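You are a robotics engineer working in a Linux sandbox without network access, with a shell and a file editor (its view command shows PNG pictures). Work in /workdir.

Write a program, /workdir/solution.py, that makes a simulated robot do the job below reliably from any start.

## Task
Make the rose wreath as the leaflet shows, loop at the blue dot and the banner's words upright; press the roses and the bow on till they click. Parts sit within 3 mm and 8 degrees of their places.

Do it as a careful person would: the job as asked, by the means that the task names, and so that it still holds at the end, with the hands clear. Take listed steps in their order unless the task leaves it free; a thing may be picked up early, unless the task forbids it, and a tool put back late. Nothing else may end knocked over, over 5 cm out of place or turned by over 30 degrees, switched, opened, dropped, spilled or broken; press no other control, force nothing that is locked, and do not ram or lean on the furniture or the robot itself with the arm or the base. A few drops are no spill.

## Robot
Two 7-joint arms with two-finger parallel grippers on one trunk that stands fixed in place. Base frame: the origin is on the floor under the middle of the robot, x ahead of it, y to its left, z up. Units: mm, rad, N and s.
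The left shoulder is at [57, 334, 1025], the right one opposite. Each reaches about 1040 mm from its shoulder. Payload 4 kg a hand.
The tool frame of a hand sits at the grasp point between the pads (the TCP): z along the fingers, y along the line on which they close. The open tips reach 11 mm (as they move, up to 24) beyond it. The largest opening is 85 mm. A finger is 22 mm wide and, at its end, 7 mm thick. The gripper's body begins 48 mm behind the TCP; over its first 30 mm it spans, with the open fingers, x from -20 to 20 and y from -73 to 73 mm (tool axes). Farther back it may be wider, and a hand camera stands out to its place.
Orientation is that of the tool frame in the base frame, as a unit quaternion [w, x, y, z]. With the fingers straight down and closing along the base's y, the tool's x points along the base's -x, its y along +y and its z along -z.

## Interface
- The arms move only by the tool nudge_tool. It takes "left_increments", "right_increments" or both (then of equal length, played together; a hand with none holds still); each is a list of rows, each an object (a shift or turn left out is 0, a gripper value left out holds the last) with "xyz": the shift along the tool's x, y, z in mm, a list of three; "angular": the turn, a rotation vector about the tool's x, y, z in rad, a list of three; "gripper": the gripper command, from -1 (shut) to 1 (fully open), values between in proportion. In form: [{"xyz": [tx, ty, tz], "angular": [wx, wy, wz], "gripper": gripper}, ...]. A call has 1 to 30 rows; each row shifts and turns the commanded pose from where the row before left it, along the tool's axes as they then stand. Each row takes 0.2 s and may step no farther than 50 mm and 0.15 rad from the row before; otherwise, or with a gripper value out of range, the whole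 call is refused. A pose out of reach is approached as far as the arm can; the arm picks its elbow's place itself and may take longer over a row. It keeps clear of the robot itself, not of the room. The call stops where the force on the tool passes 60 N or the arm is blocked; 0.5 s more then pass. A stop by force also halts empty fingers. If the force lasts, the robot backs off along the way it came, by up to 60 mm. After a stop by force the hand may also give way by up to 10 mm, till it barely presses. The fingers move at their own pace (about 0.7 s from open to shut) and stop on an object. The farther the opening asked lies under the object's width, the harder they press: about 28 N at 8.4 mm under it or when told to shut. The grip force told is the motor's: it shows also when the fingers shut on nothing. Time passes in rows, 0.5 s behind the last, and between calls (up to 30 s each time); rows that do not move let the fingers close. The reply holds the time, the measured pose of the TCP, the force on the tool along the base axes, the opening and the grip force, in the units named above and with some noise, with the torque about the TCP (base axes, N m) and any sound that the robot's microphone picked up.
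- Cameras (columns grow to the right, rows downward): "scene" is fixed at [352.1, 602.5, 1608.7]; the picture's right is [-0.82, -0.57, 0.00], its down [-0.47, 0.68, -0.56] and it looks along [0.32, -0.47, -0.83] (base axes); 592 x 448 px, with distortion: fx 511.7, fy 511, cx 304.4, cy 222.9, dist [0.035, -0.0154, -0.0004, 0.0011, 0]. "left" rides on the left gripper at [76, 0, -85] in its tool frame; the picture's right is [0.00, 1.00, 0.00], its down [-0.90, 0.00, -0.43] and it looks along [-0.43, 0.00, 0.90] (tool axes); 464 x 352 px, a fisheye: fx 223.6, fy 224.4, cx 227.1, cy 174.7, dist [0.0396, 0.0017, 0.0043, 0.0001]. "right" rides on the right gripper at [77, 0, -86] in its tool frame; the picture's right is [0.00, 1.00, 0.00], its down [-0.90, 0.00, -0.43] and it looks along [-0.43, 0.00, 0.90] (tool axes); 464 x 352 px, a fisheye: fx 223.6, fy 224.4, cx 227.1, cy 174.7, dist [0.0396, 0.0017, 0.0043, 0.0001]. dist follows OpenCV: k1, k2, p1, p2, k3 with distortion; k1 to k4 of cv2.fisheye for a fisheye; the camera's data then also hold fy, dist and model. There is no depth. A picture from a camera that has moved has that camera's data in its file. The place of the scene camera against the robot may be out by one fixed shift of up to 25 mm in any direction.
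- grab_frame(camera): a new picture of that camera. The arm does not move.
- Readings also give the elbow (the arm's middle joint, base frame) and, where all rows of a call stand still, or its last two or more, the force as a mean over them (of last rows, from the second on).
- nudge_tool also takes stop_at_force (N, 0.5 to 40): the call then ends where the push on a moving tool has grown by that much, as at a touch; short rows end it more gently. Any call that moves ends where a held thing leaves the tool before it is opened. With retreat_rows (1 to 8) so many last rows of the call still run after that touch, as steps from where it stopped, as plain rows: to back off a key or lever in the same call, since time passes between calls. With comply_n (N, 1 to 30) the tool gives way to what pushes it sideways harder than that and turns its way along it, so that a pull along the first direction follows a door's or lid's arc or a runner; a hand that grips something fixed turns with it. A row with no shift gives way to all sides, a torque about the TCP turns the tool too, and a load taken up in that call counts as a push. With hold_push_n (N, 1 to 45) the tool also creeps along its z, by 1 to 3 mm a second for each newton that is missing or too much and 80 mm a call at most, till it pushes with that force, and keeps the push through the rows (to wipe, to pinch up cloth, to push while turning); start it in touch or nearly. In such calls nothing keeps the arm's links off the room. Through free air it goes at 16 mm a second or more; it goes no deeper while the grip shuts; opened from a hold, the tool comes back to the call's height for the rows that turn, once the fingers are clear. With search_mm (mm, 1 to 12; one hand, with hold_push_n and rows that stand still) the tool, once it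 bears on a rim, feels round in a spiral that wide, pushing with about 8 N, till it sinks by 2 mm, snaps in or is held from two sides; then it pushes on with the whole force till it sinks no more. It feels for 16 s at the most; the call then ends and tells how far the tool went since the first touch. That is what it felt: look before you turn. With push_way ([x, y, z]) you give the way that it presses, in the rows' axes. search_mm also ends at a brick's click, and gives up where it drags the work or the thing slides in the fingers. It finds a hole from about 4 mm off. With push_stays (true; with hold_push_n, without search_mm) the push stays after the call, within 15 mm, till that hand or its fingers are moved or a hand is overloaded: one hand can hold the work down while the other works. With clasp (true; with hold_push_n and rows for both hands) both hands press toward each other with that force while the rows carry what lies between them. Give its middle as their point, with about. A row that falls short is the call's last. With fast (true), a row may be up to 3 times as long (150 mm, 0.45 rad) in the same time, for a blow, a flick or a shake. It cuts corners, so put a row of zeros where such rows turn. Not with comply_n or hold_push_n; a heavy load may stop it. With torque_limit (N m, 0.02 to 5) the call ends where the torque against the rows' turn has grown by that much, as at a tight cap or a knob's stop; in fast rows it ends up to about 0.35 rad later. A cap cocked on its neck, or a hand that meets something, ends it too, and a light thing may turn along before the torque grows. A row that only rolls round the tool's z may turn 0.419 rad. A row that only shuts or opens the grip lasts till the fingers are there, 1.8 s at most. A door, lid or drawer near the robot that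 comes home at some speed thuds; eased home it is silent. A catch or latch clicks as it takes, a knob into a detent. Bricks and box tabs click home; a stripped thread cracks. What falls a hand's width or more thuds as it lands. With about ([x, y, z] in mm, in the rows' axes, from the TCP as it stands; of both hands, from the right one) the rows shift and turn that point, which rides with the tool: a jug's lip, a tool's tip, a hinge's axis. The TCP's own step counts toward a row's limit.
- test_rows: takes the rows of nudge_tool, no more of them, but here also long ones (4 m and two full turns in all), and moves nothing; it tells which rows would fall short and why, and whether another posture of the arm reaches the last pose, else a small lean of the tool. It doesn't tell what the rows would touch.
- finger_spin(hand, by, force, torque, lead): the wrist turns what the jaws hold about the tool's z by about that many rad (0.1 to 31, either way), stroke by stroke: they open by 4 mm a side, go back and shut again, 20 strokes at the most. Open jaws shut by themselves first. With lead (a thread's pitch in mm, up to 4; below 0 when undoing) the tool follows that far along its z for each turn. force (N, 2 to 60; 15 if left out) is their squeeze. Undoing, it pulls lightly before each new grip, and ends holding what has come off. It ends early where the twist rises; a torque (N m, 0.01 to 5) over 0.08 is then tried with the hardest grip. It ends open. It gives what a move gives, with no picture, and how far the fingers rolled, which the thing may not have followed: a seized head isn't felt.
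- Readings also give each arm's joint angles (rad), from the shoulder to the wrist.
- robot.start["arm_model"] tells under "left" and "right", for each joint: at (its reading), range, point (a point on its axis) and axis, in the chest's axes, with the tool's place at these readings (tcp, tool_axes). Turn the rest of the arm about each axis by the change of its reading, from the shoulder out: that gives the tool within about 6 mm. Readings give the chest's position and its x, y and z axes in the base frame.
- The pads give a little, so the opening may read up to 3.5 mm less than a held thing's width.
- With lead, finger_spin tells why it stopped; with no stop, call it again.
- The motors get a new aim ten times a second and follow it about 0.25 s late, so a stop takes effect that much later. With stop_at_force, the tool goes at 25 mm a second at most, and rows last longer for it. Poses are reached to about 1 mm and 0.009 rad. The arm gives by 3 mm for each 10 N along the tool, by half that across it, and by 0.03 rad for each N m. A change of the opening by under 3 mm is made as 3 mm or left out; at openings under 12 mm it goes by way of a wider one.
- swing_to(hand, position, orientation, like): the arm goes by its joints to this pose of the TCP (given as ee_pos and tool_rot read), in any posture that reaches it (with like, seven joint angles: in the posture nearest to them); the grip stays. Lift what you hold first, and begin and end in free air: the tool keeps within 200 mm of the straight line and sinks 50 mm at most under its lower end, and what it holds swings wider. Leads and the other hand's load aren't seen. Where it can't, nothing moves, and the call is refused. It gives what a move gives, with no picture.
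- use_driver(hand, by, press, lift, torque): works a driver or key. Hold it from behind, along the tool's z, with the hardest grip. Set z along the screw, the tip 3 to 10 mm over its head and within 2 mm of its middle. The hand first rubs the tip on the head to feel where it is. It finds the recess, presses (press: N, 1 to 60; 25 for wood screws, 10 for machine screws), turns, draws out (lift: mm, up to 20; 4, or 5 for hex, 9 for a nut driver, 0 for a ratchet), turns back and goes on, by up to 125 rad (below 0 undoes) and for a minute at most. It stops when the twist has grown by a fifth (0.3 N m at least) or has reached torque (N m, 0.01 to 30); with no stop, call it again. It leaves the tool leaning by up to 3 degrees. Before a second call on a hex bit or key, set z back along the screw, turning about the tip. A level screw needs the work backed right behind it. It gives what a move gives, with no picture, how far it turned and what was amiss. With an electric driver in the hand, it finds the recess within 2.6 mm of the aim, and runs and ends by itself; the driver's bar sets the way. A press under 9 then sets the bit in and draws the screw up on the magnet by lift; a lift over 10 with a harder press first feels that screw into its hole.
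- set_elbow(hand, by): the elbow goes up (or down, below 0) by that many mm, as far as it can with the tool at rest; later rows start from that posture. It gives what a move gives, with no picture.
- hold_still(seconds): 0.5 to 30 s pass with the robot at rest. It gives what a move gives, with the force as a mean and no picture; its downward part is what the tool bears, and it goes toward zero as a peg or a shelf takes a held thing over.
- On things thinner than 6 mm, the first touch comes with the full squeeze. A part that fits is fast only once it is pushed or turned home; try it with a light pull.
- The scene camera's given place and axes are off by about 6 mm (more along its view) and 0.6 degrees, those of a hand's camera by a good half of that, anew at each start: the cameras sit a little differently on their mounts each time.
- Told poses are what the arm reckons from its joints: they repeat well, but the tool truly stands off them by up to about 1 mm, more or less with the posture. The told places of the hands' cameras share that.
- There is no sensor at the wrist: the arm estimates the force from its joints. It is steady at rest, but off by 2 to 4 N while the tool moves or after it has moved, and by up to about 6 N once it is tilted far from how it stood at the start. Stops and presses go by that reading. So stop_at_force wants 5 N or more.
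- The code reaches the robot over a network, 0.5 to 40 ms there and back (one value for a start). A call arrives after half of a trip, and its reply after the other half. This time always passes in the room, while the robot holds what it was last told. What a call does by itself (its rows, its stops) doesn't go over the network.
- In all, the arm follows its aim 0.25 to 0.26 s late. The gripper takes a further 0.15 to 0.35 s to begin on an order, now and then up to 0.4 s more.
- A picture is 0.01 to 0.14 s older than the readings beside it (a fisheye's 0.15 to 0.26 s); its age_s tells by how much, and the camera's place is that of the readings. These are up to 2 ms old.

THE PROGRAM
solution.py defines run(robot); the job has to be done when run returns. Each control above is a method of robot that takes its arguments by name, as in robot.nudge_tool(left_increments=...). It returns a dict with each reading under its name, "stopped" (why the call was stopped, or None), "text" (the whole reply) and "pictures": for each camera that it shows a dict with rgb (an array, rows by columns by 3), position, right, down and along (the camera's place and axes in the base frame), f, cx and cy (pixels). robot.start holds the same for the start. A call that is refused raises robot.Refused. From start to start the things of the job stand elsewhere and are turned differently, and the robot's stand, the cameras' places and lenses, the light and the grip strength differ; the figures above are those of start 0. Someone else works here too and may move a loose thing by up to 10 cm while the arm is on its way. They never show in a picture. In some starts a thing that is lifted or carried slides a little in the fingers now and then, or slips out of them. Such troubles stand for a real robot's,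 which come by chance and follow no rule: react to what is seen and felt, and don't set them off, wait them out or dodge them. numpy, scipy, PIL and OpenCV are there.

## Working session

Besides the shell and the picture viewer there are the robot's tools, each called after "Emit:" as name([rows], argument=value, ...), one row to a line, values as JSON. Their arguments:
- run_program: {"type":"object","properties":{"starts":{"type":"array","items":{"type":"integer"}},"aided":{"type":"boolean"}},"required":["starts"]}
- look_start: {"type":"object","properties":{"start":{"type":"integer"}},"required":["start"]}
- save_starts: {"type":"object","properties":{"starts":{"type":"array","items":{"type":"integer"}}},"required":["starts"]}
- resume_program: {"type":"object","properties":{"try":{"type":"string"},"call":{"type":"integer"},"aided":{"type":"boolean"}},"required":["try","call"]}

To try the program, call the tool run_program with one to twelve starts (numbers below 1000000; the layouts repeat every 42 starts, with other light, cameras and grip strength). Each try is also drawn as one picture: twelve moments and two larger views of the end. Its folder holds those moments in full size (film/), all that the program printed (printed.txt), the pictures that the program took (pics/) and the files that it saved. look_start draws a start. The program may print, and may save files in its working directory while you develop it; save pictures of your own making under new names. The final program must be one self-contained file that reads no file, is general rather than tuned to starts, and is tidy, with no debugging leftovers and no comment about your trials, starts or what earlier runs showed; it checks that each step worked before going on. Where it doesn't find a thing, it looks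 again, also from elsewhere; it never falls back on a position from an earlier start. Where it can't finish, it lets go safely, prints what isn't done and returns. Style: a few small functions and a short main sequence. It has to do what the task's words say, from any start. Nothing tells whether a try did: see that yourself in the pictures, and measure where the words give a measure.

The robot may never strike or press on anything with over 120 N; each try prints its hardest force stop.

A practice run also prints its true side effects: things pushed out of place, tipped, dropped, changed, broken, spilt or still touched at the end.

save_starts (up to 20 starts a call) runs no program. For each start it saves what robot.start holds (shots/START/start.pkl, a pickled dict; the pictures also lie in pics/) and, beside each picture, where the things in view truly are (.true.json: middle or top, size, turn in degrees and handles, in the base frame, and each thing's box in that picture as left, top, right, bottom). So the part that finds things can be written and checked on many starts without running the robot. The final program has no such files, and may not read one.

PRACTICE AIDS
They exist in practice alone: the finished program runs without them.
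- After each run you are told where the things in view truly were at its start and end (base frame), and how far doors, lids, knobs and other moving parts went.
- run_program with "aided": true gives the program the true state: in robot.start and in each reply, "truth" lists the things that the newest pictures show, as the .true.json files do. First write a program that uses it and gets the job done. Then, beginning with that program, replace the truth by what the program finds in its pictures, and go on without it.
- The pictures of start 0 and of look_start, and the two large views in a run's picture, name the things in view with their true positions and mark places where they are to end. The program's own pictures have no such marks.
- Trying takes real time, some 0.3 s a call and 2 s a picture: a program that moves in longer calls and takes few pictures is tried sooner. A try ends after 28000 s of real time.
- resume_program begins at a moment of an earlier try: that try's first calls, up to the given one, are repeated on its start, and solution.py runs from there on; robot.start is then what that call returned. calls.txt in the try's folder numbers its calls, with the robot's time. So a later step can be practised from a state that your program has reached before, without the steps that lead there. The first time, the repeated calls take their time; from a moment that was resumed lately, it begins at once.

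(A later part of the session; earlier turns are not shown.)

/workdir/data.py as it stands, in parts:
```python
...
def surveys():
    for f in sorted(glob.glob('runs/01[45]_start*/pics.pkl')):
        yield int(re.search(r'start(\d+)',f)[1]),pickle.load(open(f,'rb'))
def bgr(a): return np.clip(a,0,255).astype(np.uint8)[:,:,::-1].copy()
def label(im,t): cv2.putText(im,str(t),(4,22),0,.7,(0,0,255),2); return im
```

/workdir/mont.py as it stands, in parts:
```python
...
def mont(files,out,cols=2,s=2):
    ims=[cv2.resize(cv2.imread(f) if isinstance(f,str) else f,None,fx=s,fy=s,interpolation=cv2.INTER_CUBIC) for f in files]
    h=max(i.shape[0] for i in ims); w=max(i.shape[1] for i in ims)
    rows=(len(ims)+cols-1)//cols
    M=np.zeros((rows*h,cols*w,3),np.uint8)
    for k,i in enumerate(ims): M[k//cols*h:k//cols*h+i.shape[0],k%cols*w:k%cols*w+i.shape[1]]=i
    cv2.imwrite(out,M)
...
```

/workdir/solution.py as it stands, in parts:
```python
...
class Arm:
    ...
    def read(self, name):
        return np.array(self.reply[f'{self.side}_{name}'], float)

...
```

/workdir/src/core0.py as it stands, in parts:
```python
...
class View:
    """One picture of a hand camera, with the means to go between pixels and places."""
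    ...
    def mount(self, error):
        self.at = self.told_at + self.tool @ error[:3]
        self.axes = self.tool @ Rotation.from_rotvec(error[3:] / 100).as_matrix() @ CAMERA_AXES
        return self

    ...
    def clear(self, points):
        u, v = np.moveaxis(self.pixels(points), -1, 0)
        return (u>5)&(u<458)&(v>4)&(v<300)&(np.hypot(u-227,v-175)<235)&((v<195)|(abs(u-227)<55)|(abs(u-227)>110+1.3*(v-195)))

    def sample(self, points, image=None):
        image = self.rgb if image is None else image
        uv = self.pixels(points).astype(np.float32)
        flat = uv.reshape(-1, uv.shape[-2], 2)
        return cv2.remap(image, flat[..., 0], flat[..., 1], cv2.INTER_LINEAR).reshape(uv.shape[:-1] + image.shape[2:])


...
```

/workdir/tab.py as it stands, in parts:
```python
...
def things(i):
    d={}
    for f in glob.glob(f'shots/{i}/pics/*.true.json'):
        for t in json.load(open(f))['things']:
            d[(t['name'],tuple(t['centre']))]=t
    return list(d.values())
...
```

```bash
cd /workdir && cat data.py fitbow.py t4.py base0.py && cat solution.py | tail -120
```

```text
import pickle,glob,re,numpy as np,cv2
from mont import mont
from tab import things
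np.set_printoptions(suppress=True,precision=2,linewidth=200)
def surveys():
    for f in sorted(glob.glob('runs/01[45]_start*/pics.pkl')):
        yield int(re.search(r'start(\d+)',f)[1]),pickle.load(open(f,'rb'))
def bgr(a): return np.clip(a,0,255).astype(np.uint8)[:,:,::-1].copy()
def label(im,t): cv2.putText(im,str(t),(4,22),0,.7,(0,0,255),2); return im
import pickle,numpy as np,cv2
from cam import *; from calib0 import corr
from mont import mont
from scipy.spatial.transform import Rotation as Rot
from scipy.optimize import least_squares
np.set_printoptions(suppress=True,precision=2,linewidth=200)
P=pickle.load(open('runs/006_start32/pics.pkl','rb')); X=pickle.load(open('cal32.pkl','rb'))
V=[corr(P['Rbow%d'%k],X['R']) for k in (0,1,2,3,5,7,8)]
def model(q):
    kx,ky,kz,kc, wz,wl,wh,w0,w1,wm, tx,ty,tz,ta,tl,tw,te=q
    parts=[]
    parts.append(np.array([[sx*(kx-2*(i==0)-2*(i==1)*0-2*(i==2)),sy*(ky-2*(i!=0)),kc+sz*(kz-2*(i!=2))] for sx in(-1,1) for sy in(-1,1) for sz in(-1,1) for i in range(3)]))
    for s in (-1,1):
        t=np.linspace(0,np.pi,13)
        x=wl*np.sin(t); z=wz+wh*np.sin(2*t)*np.sin(t)**wm; w=w0+(w1-w0)*np.sin(t)
        for i in range(12):
            parts.append(np.array([[s*x[j],e*w[j],z[j]] for j in (i,i+1) for e in(-1,1)]))
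        d=np.array([s*np.sin(ta/50),-np.cos(ta/50),0]); n=np.array([-d[1],d[0],0]); o=np.array([s*tx,0,tz])
        parts.append(np.array([o+d*l+n*e*tw+[0,0,(te-tz)*l/tl] for l in(0,tl) for e in(-1,1)]))
    return parts
S=4
def frame(c,tgt,half=48,n=96):
    d=np.array(tgt,float)-c['position']; D=np.linalg.norm(d); d/=D
    ex=np.array(c['right']); ex=ex-d*(ex@d); ex/=np.linalg.norm(ex); ey=np.cross(d,ex); r=2*half/n
    im=plane_view(c,np.array(tgt)-half*ex-half*ey,ex*r,ey*r,n,n).astype(np.float32)
    def pr(P):
        q=(P-c['position'])@np.array([ex,ey,d]).T
        return (q[:,:2]/q[:,2:]*D+half)/r
    return im,pr
F=[frame(c,[668,-365,772]) for c in V]
M=[np.clip(((f[...,2]-f[...,0])/(f[...,2]+f[...,0]+10)+.2)/.4,0,1) for f,_ in F]
def render(parts,pr,n=96):
    im=np.zeros((n*S,n*S),np.uint8)
    for p in parts:
        cv2.fillConvexPoly(im,cv2.convexHull(((pr(p)*S+(S-1)/2)*16).astype(np.int32)),255,8,4)
    return cv2.GaussianBlur(cv2.resize(im,(n,n),interpolation=cv2.INTER_AREA).astype(np.float32)/255,(0,0),.7)
def res(x):
    R=Rot.from_euler('z',x[2]/50).as_matrix(); parts=[p@R.T+[x[0],x[1],756] for p in model(x[3:])]
    return np.concatenate([(render(parts,pr)-m).ravel() for (_,pr),m in zip(F,M)])
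x=np.array([676,-364,50*np.radians(-75), 6.5,8,6,17, 16,31,9,4,12,1, 2,0,14,20,40,4.5,8])
for it in range(25):
    r=res(x); J=np.array([(res(x+.3*e)-res(x-.3*e))/.6 for e in np.eye(len(x))]).T
    x=x-np.linalg.solve(J.T@J+5*np.eye(len(x)),J.T@r)
print(x,np.degrees(x[2]/50),(r**2).sum())
r=res(x).reshape(-1,96,96)
mont([np.clip(f[:,:,::-1],0,255).astype(np.uint8) for f,_ in F]+[cv2.cvtColor((128+127*a).astype(np.uint8),cv2.COLOR_GRAY2BGR) for a in r],'v/a.png',7,2.6)
exec(open('src/core0.py').read()+open('src/hoop0.py').read())
from data import *
P=pickle.load(open('runs/006_start32/pics.pkl','rb'))
def calib(V,H,yaw,free):
    x=np.r_[np.zeros(6),H,yaw,114,69,92,11,760]
    for reach in (9,3,1.5):
        C=np.r_[x[6:8],x[13]]
        E=[(edge_pixels(v.mount(x[:6]),C,x[9],1,reach),edge_pixels(v,C,x[10],-1,reach),edge_pixels(v,C+x[11]*unit(x[8]),x[12],1,min(reach,5),True)) for v in V]
        def res(x):
            C=np.r_[x[6:8],x[13]]; o=[]
            for v,e in zip(V,E):
                v.mount(x[:6])
                o.append(np.concatenate([np.linalg.norm(v.on_level(p,x[13])-c,axis=1)-r for p,c,r in zip(e,(C,C,C+x[11]*unit(x[8])),(x[9],x[10],x[12]))]))
            return np.concatenate(o+[[(x[13]-760)*(100 if 'z' not in free else 0),(x[9]-114)*(100 if 'r' not in free else 0)]])
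        x=least_squares(res,x,loss='soft_l1',f_scale=.3).x
    print(free,x,'%.3f'%np.median(abs(res(x))))
    return x
for n in 'RL':
    V=[View(c) for k,c in P.items() if k.startswith(n+'h')]
    for free in ('zr','r',''): x=calib(V,[525,8],1,free)
A=[]
for k in (0,1,2,4,5,7):
  for key in ('Lh03','Lh07','Lh12','Lh15','Lh18','Lh20'):
    v=View(P[key]).mount(x[:6]); t=np.r_[x[6:8],770]+92*unit(x[8]+40*k)
    d=t-v.at; D=np.linalg.norm(d); d/=D; ex=np.cross(d,[0,0,1]); ex/=np.linalg.norm(ex); ey=np.cross(d,ex)
    u=np.linspace(-18,18,300); im=bgr(v.sample(t+u[None,:,None]*ex+u[:,None,None]*ey))
    for z,r in ((780.5,2.3),(760,3) if k in(0,2,7) else (763,8)):
        q=(np.r_[t[:2],z]+r*unit(np.arange(0,360,30.))-v.at)@np.array([ex,ey,d]).T
        for p in (q[:,:2]/q[:,2:]*D+18)/36*299: cv2.circle(im,tuple(np.round(p).astype(int)),1,(0,0,255),-1)
    A.append(label(im,k))
mont(A,'v/a.png',6,1)
import numpy as np, cv2, pickle, time
from scipy.spatial.transform import Rotation as Rot
DOWN=np.diag([-1.,1.,-1.])
def qR(q): return Rot.from_quat([q[1],q[2],q[3],q[0]]).as_matrix()
def Rz(a): return Rot.from_euler('z',a,degrees=True).as_matrix()
def Ry(a): return Rot.from_euler('y',a,degrees=True).as_matrix()
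def Rx(a): return Rot.from_euler('x',a,degrees=True).as_matrix()
class Arm:
    def __init__(s,robot,name):
        s.r=robot; s.n=name; s.last=robot.start; s.sync()
    def sync(s):
        s.p=np.array(s.last[s.n+'_ee_pos'],float); s.R=qR(s.last[s.n+'_tool_rot'])
    def rows(s,p,R,step=45,turn=0.14,grip=None):
        p=np.array(p,float)
        rv=Rot.from_matrix(s.R.T@R).as_rotvec()
        n=int(max(1,np.ceil(np.linalg.norm(p-s.p)/step),np.ceil(np.linalg.norm(rv)/turn)))
        out=[]
        for i in range(n):
            Ri=s.R@Rot.from_rotvec(rv*i/n).as_matrix()
            row={'xyz':(Ri.T@(p-s.p)/n).tolist(),'angular':(rv/n).tolist()}
            if grip is not None: row['gripper']=grip
            out.append(row)
        s.p=p; s.R=R
        return out
    def send(s,rows,**kw):
        for i in range(0,len(rows),30):
            s.last=s.r.nudge_tool(**{s.n+'_increments':rows[i:i+30]},**kw)
            if 'heard' in s.last: print('  HEARD',s.last['heard'],s.last[s.n+'_ee_pos'],s.last[s.n+'_force'])
            if s.last['stopped']: s.sync(); break
        return s.last
    def go(s,p,R=None,step=45,grip=None,**kw):
        R=s.R if R is None else R
        r=s.send(s.rows(p,R,step,grip=grip),**kw)
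        e=np.array(r[s.n+'_ee_pos'])-p
        a=Rot.from_matrix(qR(r[s.n+'_tool_rot'])@R.T).as_rotvec()
        if np.linalg.norm(e)>2 or np.linalg.norm(a)>.02:
            print(s.n,'go',np.round(p,1),'err',e.round(2),np.degrees(a).round(2),'t',r['time'])
        return r
    def cam_go(s,campos,R,**kw):
        return s.go(np.array(campos)-R@np.array([76.,0,-85]),R,**kw)
def G(w): return float(np.clip(w/42.5-1,-1,1))
pics={}
def shot(a,name):
    a.send([{}]); st={k:v for k,v in a.last.items() if k.startswith(a.n)}
    r=a.r.grab_frame(camera=a.n); pics[name]=dict(r['pictures'][a.n],state=st,truth=r.get('truth'))
    a.truth=r.get('truth')
    return r
def st(a,tag):
    r=a.last; extra=[l for l in r['text'].split('\n') if not l.startswith(('left','right','chest','time'))]
    print(tag,r['time'],r[a.n+'_ee_pos'],r[a.n+'_force'],'open',r[a.n+'_opening'],r[a.n+'_grasp_force'],extra)
def near(a,name='wreath rose'):
    T=[t for t in a.truth if t['name']==name]
    t=min(T,key=lambda t:np.linalg.norm(np.array(t['centre'])-a.p)); print('   truth',t['centre'],t['yaw'],t['tilt'],t['foot_top_z'])
    return t
def probe(a,p,zc,depth=2.5):
    offs=[(0,0)]+[(r*np.cos(t),r*np.sin(t)) for r,n in((1.4,6),(2.7,12)) for t in np.arange(n)*2*np.pi/n]
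    for d in offs:
        q=np.array(p)+d
        a.send(a.rows([*q,zc+2.5],a.R)+[{}]+a.rows([*q,zc-depth],a.R,step=1)+[{},{}])
        b=np.array(a.last[a.n+'_ee_pos']); print('  probe',np.round(d,1),(b[:2]-p).round(1),round(b[2]-zc,1),a.last[a.n+'_force'])
        if b[2]<zc-depth+1: return q
        a.send(a.rows([*q,zc+2.5],a.R))

    def pixels(self, points):
        q = (points - self.at) @ self.axes
        r = np.hypot(q[..., :1], q[..., 1:2]) + 1e-9
        angle = np.minimum(np.arctan2(r, q[..., 2:]), 1.5)
        return self.centre + self.focal * q[..., :2] * angle * self.stretch(angle) / r

    def rays(self, pixels):
        q = (pixels - self.centre) / self.focal
        r = np.hypot(q[..., :1], q[..., 1:]) + 1e-9
        angle = r
        for _ in range(5):
            angle = r / self.stretch(angle)
        return np.concatenate([q / r * np.sin(angle), np.cos(angle)], -1) @ self.axes.T

    def on_level(self, pixels, z):
        d = self.rays(pixels)
        return self.at + d * (z - self.at[2]) / d[..., 2:]

    def sample(self, points, image=None):
        image = self.rgb if image is None else image
        uv = self.pixels(points).astype(np.float32)
        flat = uv.reshape(-1, uv.shape[-2], 2)
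        return cv2.remap(image, flat[..., 0], flat[..., 1], cv2.INTER_LINEAR).reshape(uv.shape[:-1] + image.shape[2:])


def level_grid(low, high, z, step):
    x, y = np.meshgrid(np.arange(low[0], high[0], step), np.arange(low[1], high[1], step), indexing='ij')
    return np.stack([x, y, np.full_like(x, z)], -1)


def spot_hoop(views):
    """Rough centre of the hoop: the place with a dark-to-bright outer and a bright-to-dark inner circle."""
    grid = level_grid((330, -420), (980, 420), HOOP_TOP - 2, 3.)
    k = level_grid((-126, -126), (127, 127), 0, 3.)
    r = np.hypot(k[..., 0], k[..., 1]) + 1e-6
    ring = np.exp(-(r - HOOP_OUT) ** 2 / 18) / HOOP_OUT - np.exp(-(r - HOOP_IN) ** 2 / 18) / HOOP_IN
    ring /= np.abs(ring).sum()
    score = 0
    for view in views:
        blue = cv2.GaussianBlur(np.log(view.sample(grid)[..., 2] + 10), (0, 0), 1)
        gx, gy = np.gradient(blue)
        size = np.hypot(gx, gy) + .03
        score = score + cv2.filter2D(gx / size, -1, ring * k[..., 0] / r) + cv2.filter2D(gy / size, -1, ring * k[..., 1] / r)
    best = np.unravel_index(score.argmax(), score.shape)
    return grid[best], score[best] / len(views)


def tool_axes(angles):
    heading, tilt, lean = angles
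    return turn('z', heading) @ turn('y', -tilt) @ turn('x', lean) @ DOWN


class Arm:
    """One arm. A pose is a place and three angles: heading, tilt about the closing line, and lean across it."""

    def __init__(self, robot, side):
        self.robot, self.side, self.reply = robot, side, robot.start
        self.error = np.zeros(6)
        self.angles = np.zeros(3)
        self.heard = []
        self.sync()

    def read(self, name):
        return np.array(self.reply[f'{self.side}_{name}'], float)

    def sync(self, share=1.):
        w, x, y, z = self.read('tool_rot')
        heading, pitch, lean = Rotation.from_matrix(Rotation.from_quat([x, y, z, w]).as_matrix() @ DOWN).as_euler('ZYX', degrees=True)
        self.angles = self.angles + share * ((np.array([heading, -pitch, lean]) - self.angles + 180) % 360 - 180)
        self.at = self.read('ee_pos') if share == 1 else self.at + share * (self.read('ee_pos') - self.at)

    def rows(self, at, angles=None, step=45.):
        at = np.array(at, float)
        angles = self.angles if angles is None else np.array(angles, float)
        count = int(max(np.linalg.norm(at - self.at) / step, np.abs(angles - self.angles).sum() / 8)) + 1
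        axes = [tool_axes(a) for a in np.linspace(self.angles, angles, count + 1)]
        rows = [{'xyz': ((at - self.at) @ a / count).tolist(), 'angular': Rotation.from_matrix(a.T @ b).as_rotvec().tolist()}
                for a, b in zip(axes, axes[1:])]
        self.at, self.angles = at, angles
        return rows

    def play(self, rows, **options):
        for first in range(0, len(rows), 30):
            self.reply = self.robot.nudge_tool(**{self.side + '_increments': rows[first:first + 30]}, **options)
            if self.reply['stopped']:
                self.sync()
                return False
        return True

    def move(self, at, angles=None, step=45., **options):
        done = self.play(self.rows(at, angles, step) + [{}], **options)
        miss = np.linalg.norm(self.read('ee_pos') - at)
        if miss > 3: print('MISS', self.side, at, angles, miss)
        self.sync(.2 if miss < 3 else 1.)
        return done and miss < 3

    def wrist(self, at, angles):
        return at - 309.5 * tool_axes(angles)[:, 2] - SHOULDER[self.side]

    def look(self):
        return self.robot.grab_frame(camera=self.side)['pictures'][self.side]

    def look_at(self, target, distance, angles):
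        axes = tool_axes(angles)
        at = target - axes @ (CAMERA_AT + distance * np.array([-.17, 0, .985]))
        for _ in range(9):
            w = self.wrist(at, angles)
            at = at - max(0, np.linalg.norm(w) - 715) * unit(heading_of(w))
        self.move(at, angles)
        return self.look()
def run(robot):
    R = Arm(robot, 'right')
    print([l for l in robot.start['text'].split('\n') if l.startswith('right')])
    R.move([689.9,-190.2,830.1],[-83.1,0,0])
    print([l for l in R.reply['text'].split('\n') if not l.startswith('left')])
    r=robot.set_elbow(hand='right',by=200); R.reply=r; R.sync()
    print([l for l in R.reply['text'].split('\n') if not l.startswith('left')])
    R.move([689.9,-190.2,830.1],[-83.1,0,0])
    print([l for l in R.reply['text'].split('\n') if not l.startswith('left')])
```

View /workdir/start0/pics/000_scene.png

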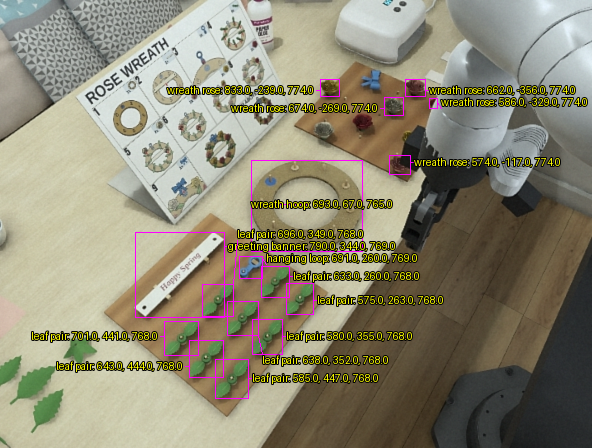

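```bash
cd /workdir && cat mont.py tab.py reach.py | head -120; ls runs; ls runs/014*/ | head -30; cat shots/0/pics/000_left.true.json | head -c 1500
```

```text
import sys,cv2,numpy as np
def mont(files,out,cols=2,s=2):
    ims=[cv2.resize(cv2.imread(f) if isinstance(f,str) else f,None,fx=s,fy=s,interpolation=cv2.INTER_CUBIC) for f in files]
    h=max(i.shape[0] for i in ims); w=max(i.shape[1] for i in ims)
    rows=(len(ims)+cols-1)//cols
    M=np.zeros((rows*h,cols*w,3),np.uint8)
    for k,i in enumerate(ims): M[k//cols*h:k//cols*h+i.shape[0],k%cols*w:k%cols*w+i.shape[1]]=i
    cv2.imwrite(out,M)
if __name__=='__main__':
    mont(sys.argv[4:],sys.argv[1],int(sys.argv[2]),float(sys.argv[3]))
import json,glob,pickle,sys
def things(i):
    d={}
    for f in glob.glob(f'shots/{i}/pics/*.true.json'):
        for t in json.load(open(f))['things']:
            d[(t['name'],tuple(t['centre']))]=t
    return list(d.values())
if __name__=='__main__':
  names=set()
  for i in range(40):
    T=things(i)
    s=pickle.load(open(f'shots/{i}/start.pkl','rb'))
    print('==',i,s['left_ee_pos'],s['right_ee_pos'],s['chest position'])
    for t in T:
        names.add((t['name']))
        if t['name'] in('wreath hoop','greeting banner','hanging loop'): print('  ',t['name'][-6:],t['centre'],t['yaw'],t['foot_top_z'],end='')
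    print()
    print('    ',[(tuple(int(c) for c in t['centre']),t['tilt']) for t in T if t['name'] not in('wreath hoop','greeting banner','hanging loop','leaf pair')])
  print(names)
import numpy as np
from tab import things
SL=np.array([60,330,1025.]); SR=np.array([60,-330,1025.])
def need(S,p,axis,tmax):
    a=np.array([np.cos(axis),np.sin(axis),0]); best=[]
    for t in np.radians(np.arange(-tmax,tmax+1,1)):
        w=p+333*(np.array([0,0,np.cos(t)])-a*np.sin(t)); best.append((np.linalg.norm(w-S)-4,abs(np.degrees(t))))
    ok=[b for b in best if b[0]<=720]
    return round(min(b[1] for b in ok)) if ok else '+%d'%(min(b[0] for b in best)-720)
for i in range(42):
    T=things(i); g=lambda n:[t for t in T if t['name']==n]
    h=g('wreath hoop')[0]; H=np.array(h['centre']); yaw=np.radians(h['yaw']+90)
    lp=np.array(g('hanging loop')[0]['centre']); b=g('greeting banner')[0]; B=np.array(b['centre'])
    out=[]
    for pull in (0,45):
        Hh=H-[pull,0,0]
        pg=lambda k,z:np.array([Hh[0]+92*np.cos(yaw+k*np.radians(40)),Hh[1]+92*np.sin(yaw+k*np.radians(40)),z])
        out.append([need(SL,pg(k,790),yaw+np.radians(40*k+20),25) for k in (1,2,7,8)]+['lp',need(SL,pg(0,790),yaw,25),'bow',need(SR,pg(0,790),yaw+np.pi/2,20),need(SL,pg(0,790),yaw+np.pi/2,20)])
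    print(i,H[:2],round(np.degrees(yaw)),'edge',lp[0]-185,'ban',need(SL,B+[0,0,15],np.radians(b['yaw']),25),*out[0],'|',*out[1])
004_start0
005_start0
006_start32
007_start32
008_start32
009_start32
010_start32
011_start32
012_start32
013_start32
014_start24
014_start25
014_start30
015_start43
015_start48
015_start54
015_start56
015_start60
015_start61
015_start71
015_start73
015_start76
015_start79
015_start81
015_start82
016_start73
runs/014_start24/:
calls.txt
film
film.png
pics
pics.pkl
printed.txt
solution.py

runs/014_start25/:
calls.txt
film
film.png
pics
pics.pkl
printed.txt
solution.py

runs/014_start30/:
calls.txt
film
film.png
pics
pics.pkl
printed.txt
solution.py
{"time_s": 0.0, "things": [{"name": "wreath hoop", "centre": [693.0, 67.0, 765.0], "size": [232.0, 228.0, 31.0], "yaw": -90.0, "tilt": 0, "foot_top_z": [750.0, 781.0], "box": [126, 190, 218, 265]}, {"name": "greeting banner", "centre": [790.0, 344.0, 769.0], "size": [205.0, 28.0, 3.0], "yaw": -93.0, "tilt": 0, "foot_top_z": [768.0, 771.0], "box": [239, 255, 302, 268]}, {"name": "hanging loop", "centre": [691.0, 260.0, 769.0], "size": [26.0, 54.0, 11.0], "yaw": 177.0, "tilt": 0, "foot_top_z": [764.0, 775.0], "box": [238, 230, 260, 239]}, {"name": "leaf pair", "centre": [585.0, 447.0, 768.0], "size": [80.0, 23.0, 8.0], "yaw": -93.0, "tilt": 0, "foot_top_z": [764.0, 772.0], "box": [316, 192, 346, 202]}, {"name": "leaf pair", "centre": [580.0, 355.0, 768.0], "size": [80.0, 23.0, 8.0], "yaw": -93.0, "tilt": 0, "foot_top_z": [764.0, 772.0], "box": [277, 191, 312, 202]}, {"name": "leaf pair", "centre": [575.0, 263.0, 768.0], "size": [80.0, 23.0, 8.0], "yaw": -93.0, "tilt": 0, "foot_top_z": [764.0, 772.0], "box": [236, 190, 271, 200]}, {"name": "leaf pair", "centre": [643.0, 444.0, 768.0], "size": [80.0, 23.0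, 8.0], "yaw": -93.0, "tilt": 0, "foot_top_z": [764.0, 772.0], "box": [313, 213, 339, 223]}, {"name": "leaf pair", "centre": [638.0, 352.0, 768.0], "size": [80.0, 23.0, 8.0], "yaw": -93.0, "tilt": 0, "foot_top_z": [764.0, 772.0], "box": [273, 213, 296, 221]}, {"name": "leaf pair", "centre": [633.0, 260.0, 768.0], "size": [80.0, 23.0, 8.0], "yaw": -93.0, "tilt": 0, "foot_top_z": [
```

```bash
cd /workdir && cat > t6.py <<'E'
from data import *
P=pickle.load(open('runs/013_start32/pics.pkl','rb'))
print(list(P))
print({k:(v if k!='rgb' else v.shape) for k,v in P['bh'].items() if k!='truth'})
mont([label(bgr(P[k]['rgb']),k) for k in ('bo','bh','bd','lo','lh','ld','wo','wh','wd')],'v/a.png',3,1.2)
P=pickle.load(open('runs/006_start32/pics.pkl','rb')); print(list(P))
for r in ('007','008','012'):
    try: P=pickle.load(open(f'runs/{r}_start32/pics.pkl','rb')); print(r,list(P))
    except Exception as e: print(e)
E
python t6.py
```

```text
['bo', 'bc', 'bh', 'bd', 'bu', 'lo', 'lc', 'lh', 'ld', 'lu', 'wo', 'wc', 'wl', 'wh', 'wd', 'wu', 'wp', 'ws', 'hp']
{'position': array([542.7, -68.5, 892.3]), 'right': array([-1.  , -0.02, -0.  ]), 'down': array([-0.02,  0.9 ,  0.43]), 'along': array([-0.01,  0.43, -0.9 ]), 'f': 223.6, 'cx': 227.1, 'cy': 174.7, 'fy': 224.4, 'dist': array([0.04, 0.  , 0.  , 0.  ]), 'model': 'fisheye', 'age_s': 0.238, 'rgb': (352, 464, 3), 'state': {'left_ee_pos': [541.5, 7.9, 805.9], 'left_tool_rot': [0.001, 0.716, -0.698, 0.002], 'left_force': [0.5, 1.9, -0.4], 'left_mean force': [0.42, 1.9, -0.32], 'left_torque': [-0.36, 0.0, -0.08], 'left_opening': 28.0, 'left_grasp_force': 19.9, 'left_joint angles': [0.342, 0.93, -0.483, 1.304, 0.452, 1.012, 0.649], 'left_elbow': [378.0, 223.0, 1278.9], "left joints allow a turn about the tool's z of": [2.793, -4.538]}}
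['Lh00', 'Lh01', 'Lh02', 'Lh03', 'Lh04', 'Lh05', 'Lh06', 'Lh07', 'Lh08', 'Lh09', 'Lh10', 'Lh11', 'Lh12', 'Lh13', 'Lh14', 'Lh15', 'Lh16', 'Lh17', 'Lh18', 'Lh19', 'Lh20', 'Lleaf0', 'Lloop0', 'Lban0', 'Lpeg0', 'Lleaf1', 'Lloop1', 'Lban1', 'Lpeg1', 'Lleaf2', 'Lloop2', 'Lban2', 'Lpeg2', 'Lleaf3', 'Lloop3', 'Lban3', 'Lpeg3', 'Lleaf4', 'Lloop4', 'Lban4', 'Lpeg4', 'Lleaf5', 'Lloop5', 'Lban5', 'Lpeg5', 'Lleaf6', 'Lloop6', 'Lban6', 'Lpeg6', 'Lleaf7', 'Lloop7', 'Lban7', 'Lpeg7', 'Rh00', 'Rh01', 'Rh02', 'Rh03', 'Rh04', 'Rh05', 'Rh06', 'Rh07', 'Rh08', 'Rh09', 'Rh10', 'Rh11', 'Rrose0', 'Rbow0', 'Rrose1', 'Rbow1', 'Rrose2', 'Rbow2', 'Rrose3', 'Rbow3', 'Rrose4', 'Rbow4', 'Rrose5', 'Rbow5', 'Rrose6', 'Rbow6', 'Rrose7', 'Rbow7', 'Rrose8', 'Rbow8']
007 ['open85', 'open60', 'open44', 'open30', 'open16', 'open0', 'rose_o806', 'rose_c806', 'rose_o800', 'rose_c800', 'rose_o794', 'rose_c794', 'rose_o788', 'rose_c788', 'leaf_a', 'leaf_o', 'leaf_c', 'leaf_l', 'leaf_p']
008 ['o0', 'c0', 'l0', 'p0', 's0', 'u0', 'o1', 'c1', 'l1', 'p1', 's1', 'u1', 'o2', 'c2', 'l2', 'p2', 's2', 'u2', 'o3', 'c3', 'l3', 'p3', 's3', 'u3']
012 ['lo', 'lc', 'lh', 'ld', 'lu', 'a', 'b', 'c', 'd']
```

View /workdir/v/a.png

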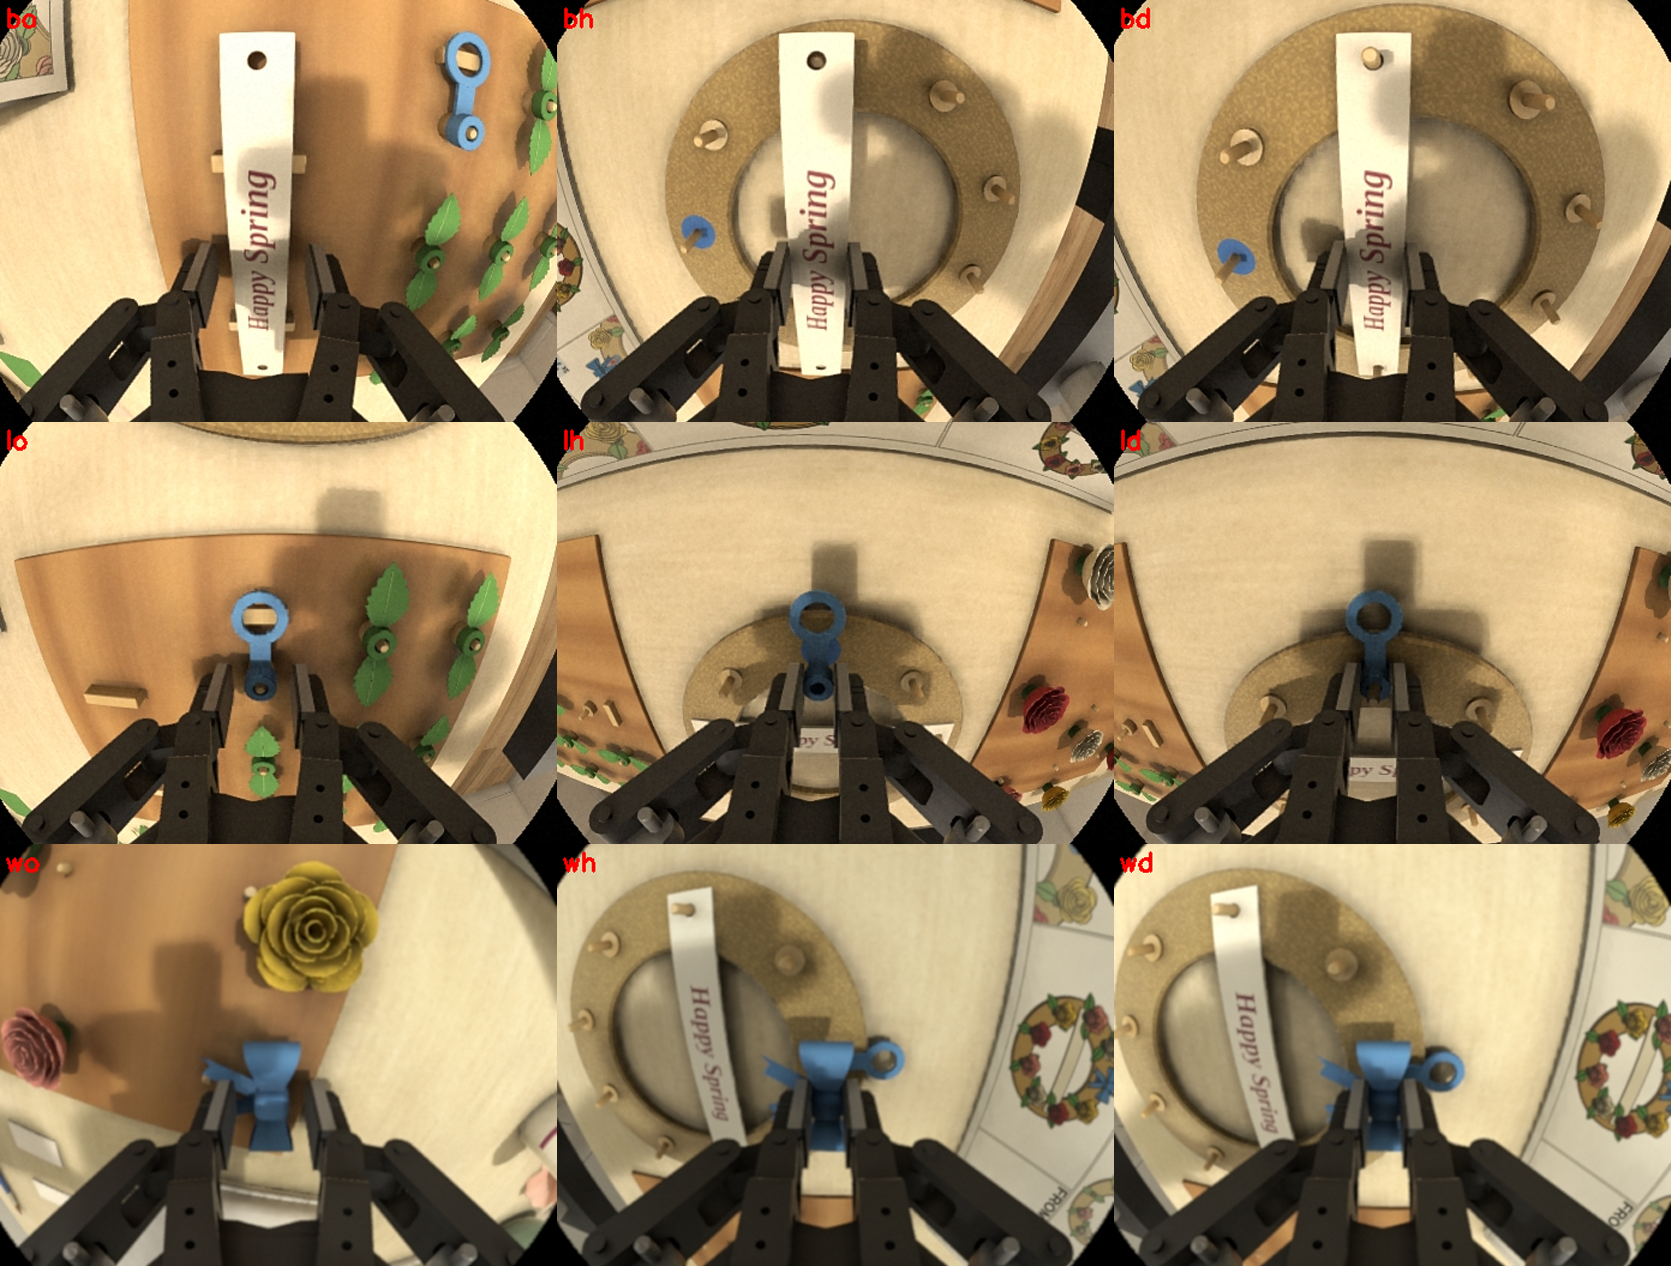

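```bash
cd /workdir && cat > t6.py <<'E'
from data import *
P=pickle.load(open('runs/012_start32/pics.pkl','rb'))
Q=pickle.load(open('runs/008_start32/pics.pkl','rb'))
mont([label(bgr(P[k]['rgb']),k) for k in ('lo','lh','lu','a','b','d')]+[label(bgr(Q[k]['rgb']),k) for k in ('o0','p0','u0')],'v/a.png',3,1.2)
A=[]
for s,P in surveys():
    if s in(48,71,76): A+=[label(bgr(P[k]['rgb']),f'{s}{k}') for k in ('Ro','Rb0','Rb2')]
mont(A,'v/b.png',3,1.2)
E
python t6.py; sed -n '/^def run/,$p' runs/015_start48/solution.py
```

```text
def run(robot):
    L, R = Arm(robot, 'left'), Arm(robot, 'right'); pics={}
    L.move([520, 300, 1000], [15,0,0]); R.move([520, -300, 1000], [-15,0,0])
    pics['Lo']=L.look(); pics['Ro']=R.look()
    H,sc=spot_hoop([View(pics['Lo']),View(pics['Ro'])])
    for i,d in enumerate([(-70,-220),(90,-220),(90,-420),(-70,-420)]):
        T=H+[*d,0]; pics['Rb%d'%i]=R.look_at(T,230,[heading_of(T-SHOULDER['right'])-15,0,0])
    R.move([420,-450,1000],[-45,0,0])
    for i,d in enumerate([(-40,280),(70,280)]):
        T=H+[*d,0]; pics['Lb%d'%i]=L.look_at(T,230,[heading_of(T-SHOULDER['left'])+15,0,0])
    L.move([H[0]+10,H[1]+30,940],[0,35,0]); pics['Lf']=L.look()
    for A,s in ((L,1),(R,-1)):
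        az=heading_of(H-SHOULDER[A.side])
        for i,(h,t,d) in enumerate([(10,25,190),(10,0,230),(10,0,160),(100,0,160),(100,0,230),(190,0,230),(190,-20,210),(190,0,160),(275,0,160),(275,0,230)]):
            pics[A.side[0].upper()+'h%d'%i]=A.look_at(H,d,[az+s*h,t,0])
        A.move([420,450*s,1000],[45*s,0,0])
    pickle.dump(pics,open('pics.pkl','wb'))
```

View /workdir/v/a.png

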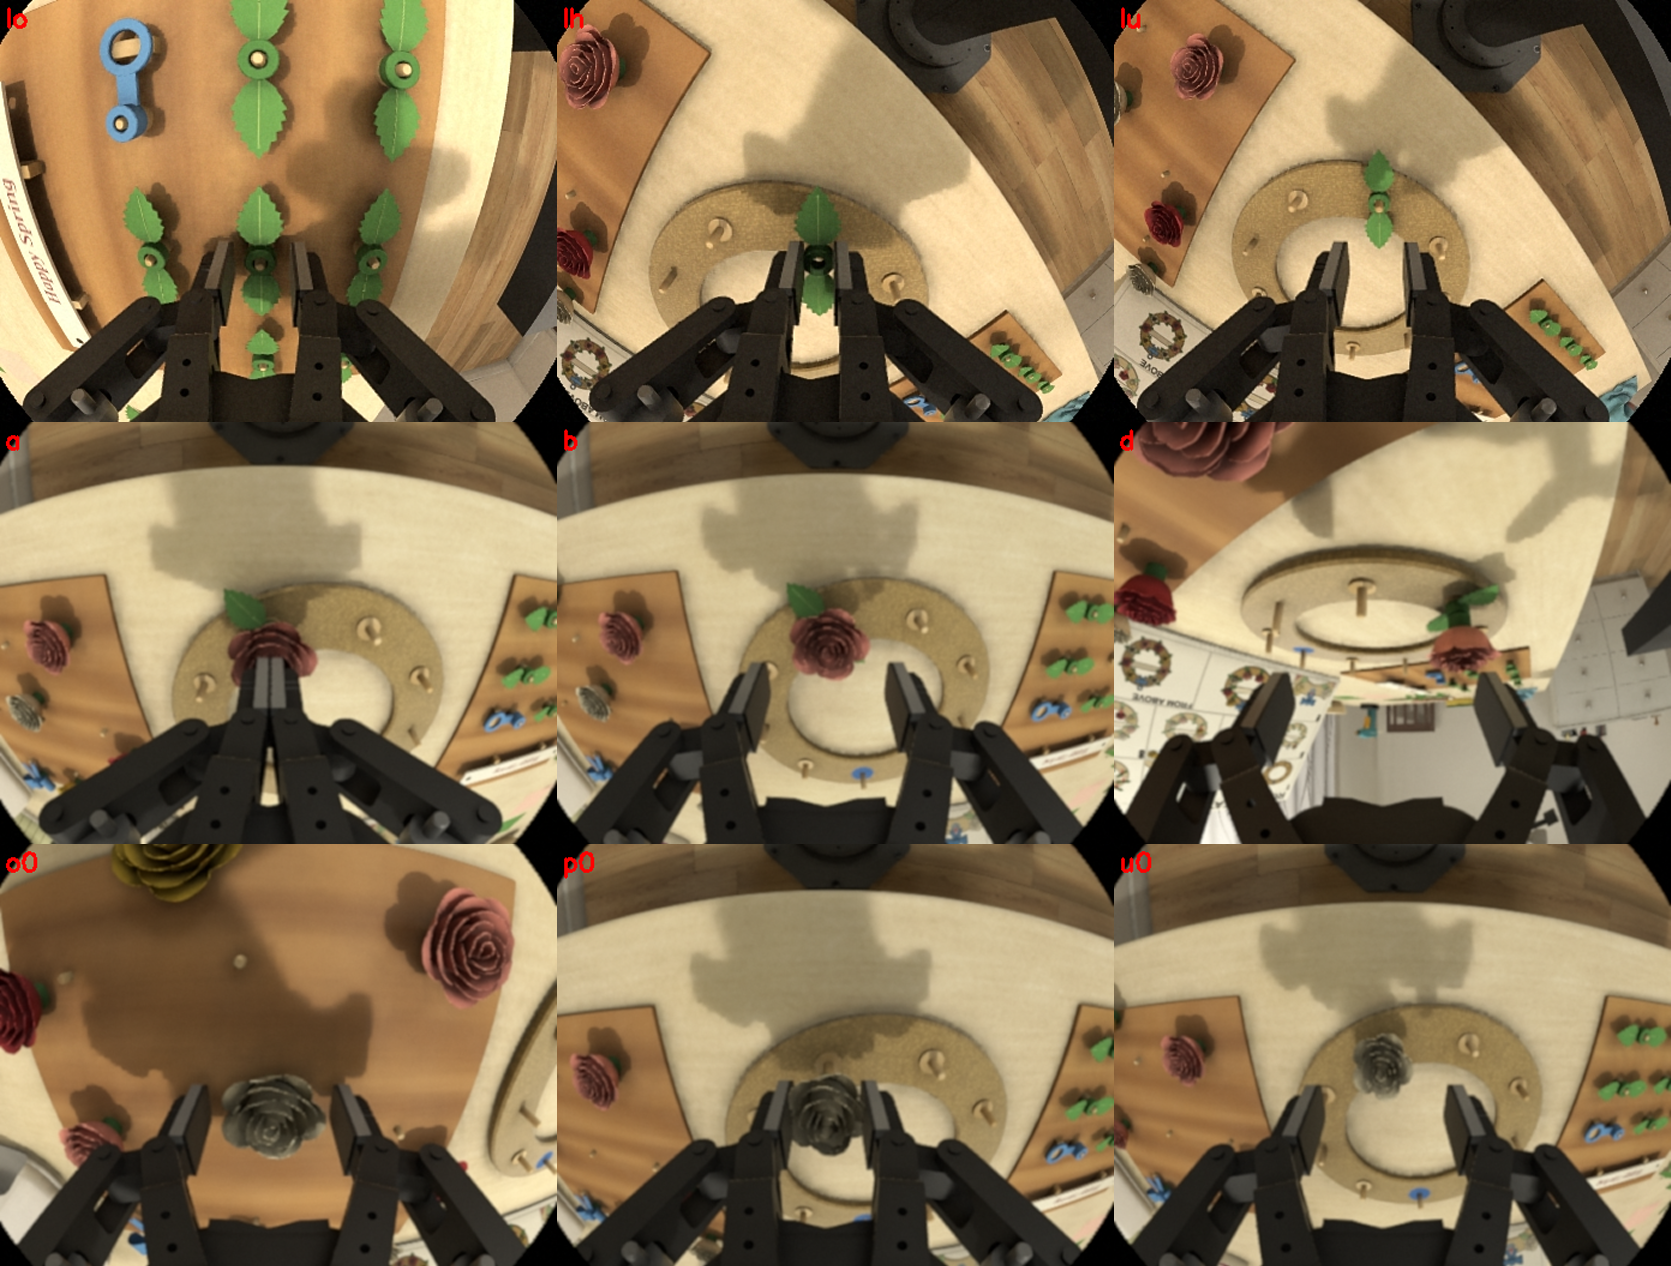

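View /workdir/v/b.png

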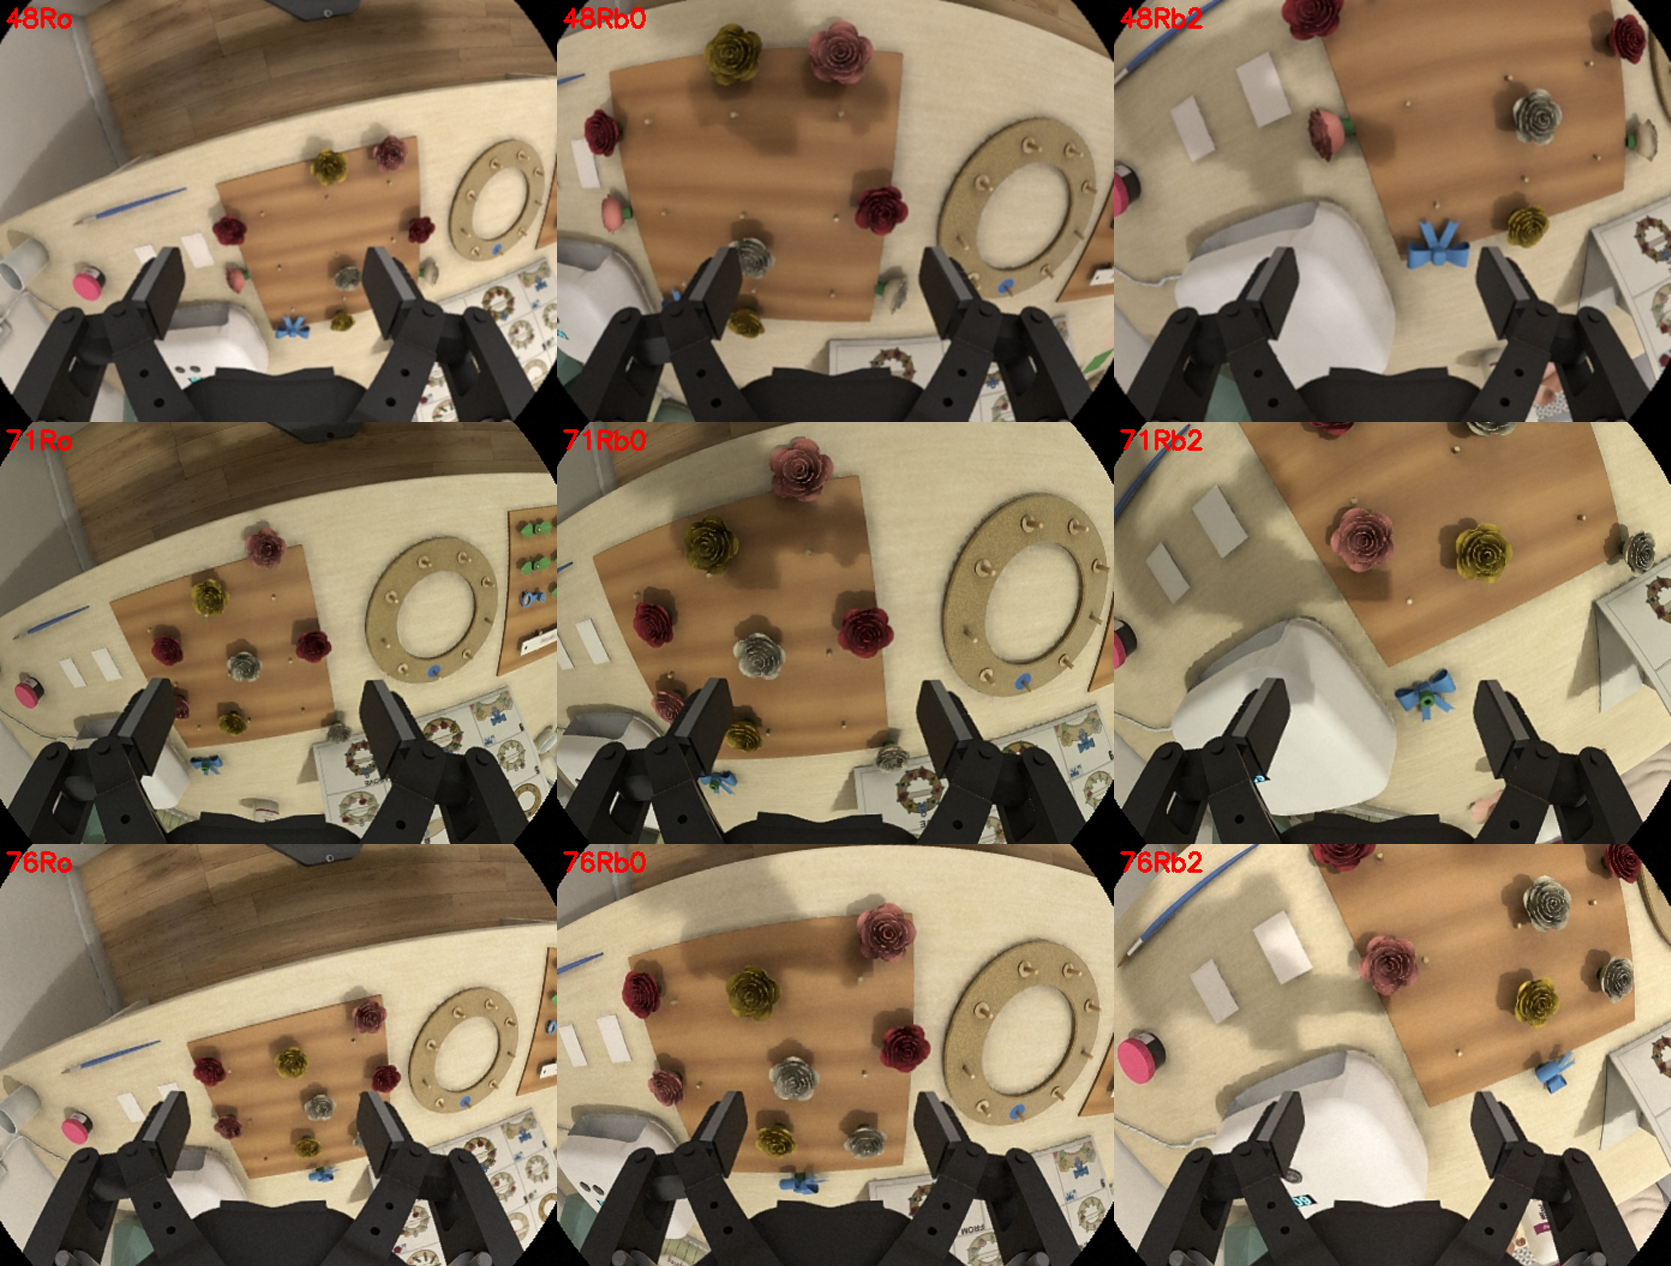

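```bash
cd /workdir && cat > t6.py <<'E'
exec(open('src/core0.py').read())
from data import *
cal=pickle.load(open('cal.pkl','rb'))
def face(v,t,half=36,n=180):
    d=t-v.at; d=d/np.linalg.norm(d); ex=v.axes[:,0]-d*(v.axes[:,0]@d); ex/=np.linalg.norm(ex); ey=np.cross(d,ex)
    u=np.linspace(-half,half,n); return bgr(v.sample(t+u[None,:,None]*ex+u[:,None,None]*ey))
A=[]
for s,P in surveys():
    T=[t for t in things(s%42) if t['name']=='wreath rose']
    V=[View(P[k]).mount(cal[s,'R'][0][:6]) for k in ('Rb0','Rb1','Rb2','Rb3')]
    for t in T:
        if t['foot_top_z'][0]<754 or t['tilt']>3:
            c=np.array(t['centre'],float)
            vs=sorted([v for v in V if v.clear(c)],key=lambda v:np.linalg.norm(v.at-c))
            for v in vs[:2]: A.append(label(face(v,c),f"{s} {t['tilt']}"))
print(len(A)); mont(A,'v/a.png',9,1)
P=pickle.load(open('runs/006_start32/pics.pkl','rb')); X=pickle.load(open('cal32.pkl','rb')); print(X)
print([t for t in things(32) if t['name']=='wreath rose'])
E
python t6.py; grep -n "rose" runs/006_start32/solution.py
```

```text
30
{'L': array([  3.3 ,   4.56,  -2.41,  -0.4 ,  -0.  ,  -0.65, 525.68,   7.22, 758.66, 114.69,  68.22, 618.37,   9.43,  11.5 ]), 'R': array([ -2.02,   2.22,   3.77,   0.2 ,  -0.35,  -0.49, 524.86,   8.44, 756.55, 114.05,  66.31, 617.79,  11.45,  11.82])}
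[{'name': 'wreath rose', 'centre': [519.0, -267.0, 774.0], 'size': [44.0, 44.0, 36.0], 'yaw': -171.0, 'tilt': 0, 'foot_top_z': [756.0, 791.0], 'box': [-11, 155, 5, 173]}, {'name': 'wreath rose', 'centre': [443.0, -190.0, 774.0], 'size': [44.0, 44.0, 36.0], 'yaw': 103.0, 'tilt': 0, 'foot_top_z': [756.0, 791.0], 'box': [-4, 118, 15, 143]}, {'name': 'wreath rose', 'centre': [672.0, -290.0, 774.0], 'size': [44.0, 44.0, 36.0], 'yaw': 139.0, 'tilt': 0, 'foot_top_z': [756.0, 791.0], 'box': [6, 208, 21, 224]}, {'name': 'wreath rose', 'centre': [464.0, -396.0, 774.0], 'size': [44.0, 44.0, 36.0], 'yaw': -61.0, 'tilt': 0, 'foot_top_z': [756.0, 791.0], 'box': [-41, 134, -25, 155]}, {'name': 'wreath rose', 'centre': [551.0, -370.0, 774.0], 'size': [44.0, 44.0, 36.0], 'yaw': -90.0, 'tilt': 0, 'foot_top_z': [756.0, 791.0], 'box': [-26, 167, -12, 184]}]
71:        for nm,t in (('rose',[519,-267,775]),('bow',[660,-375,775])):
```

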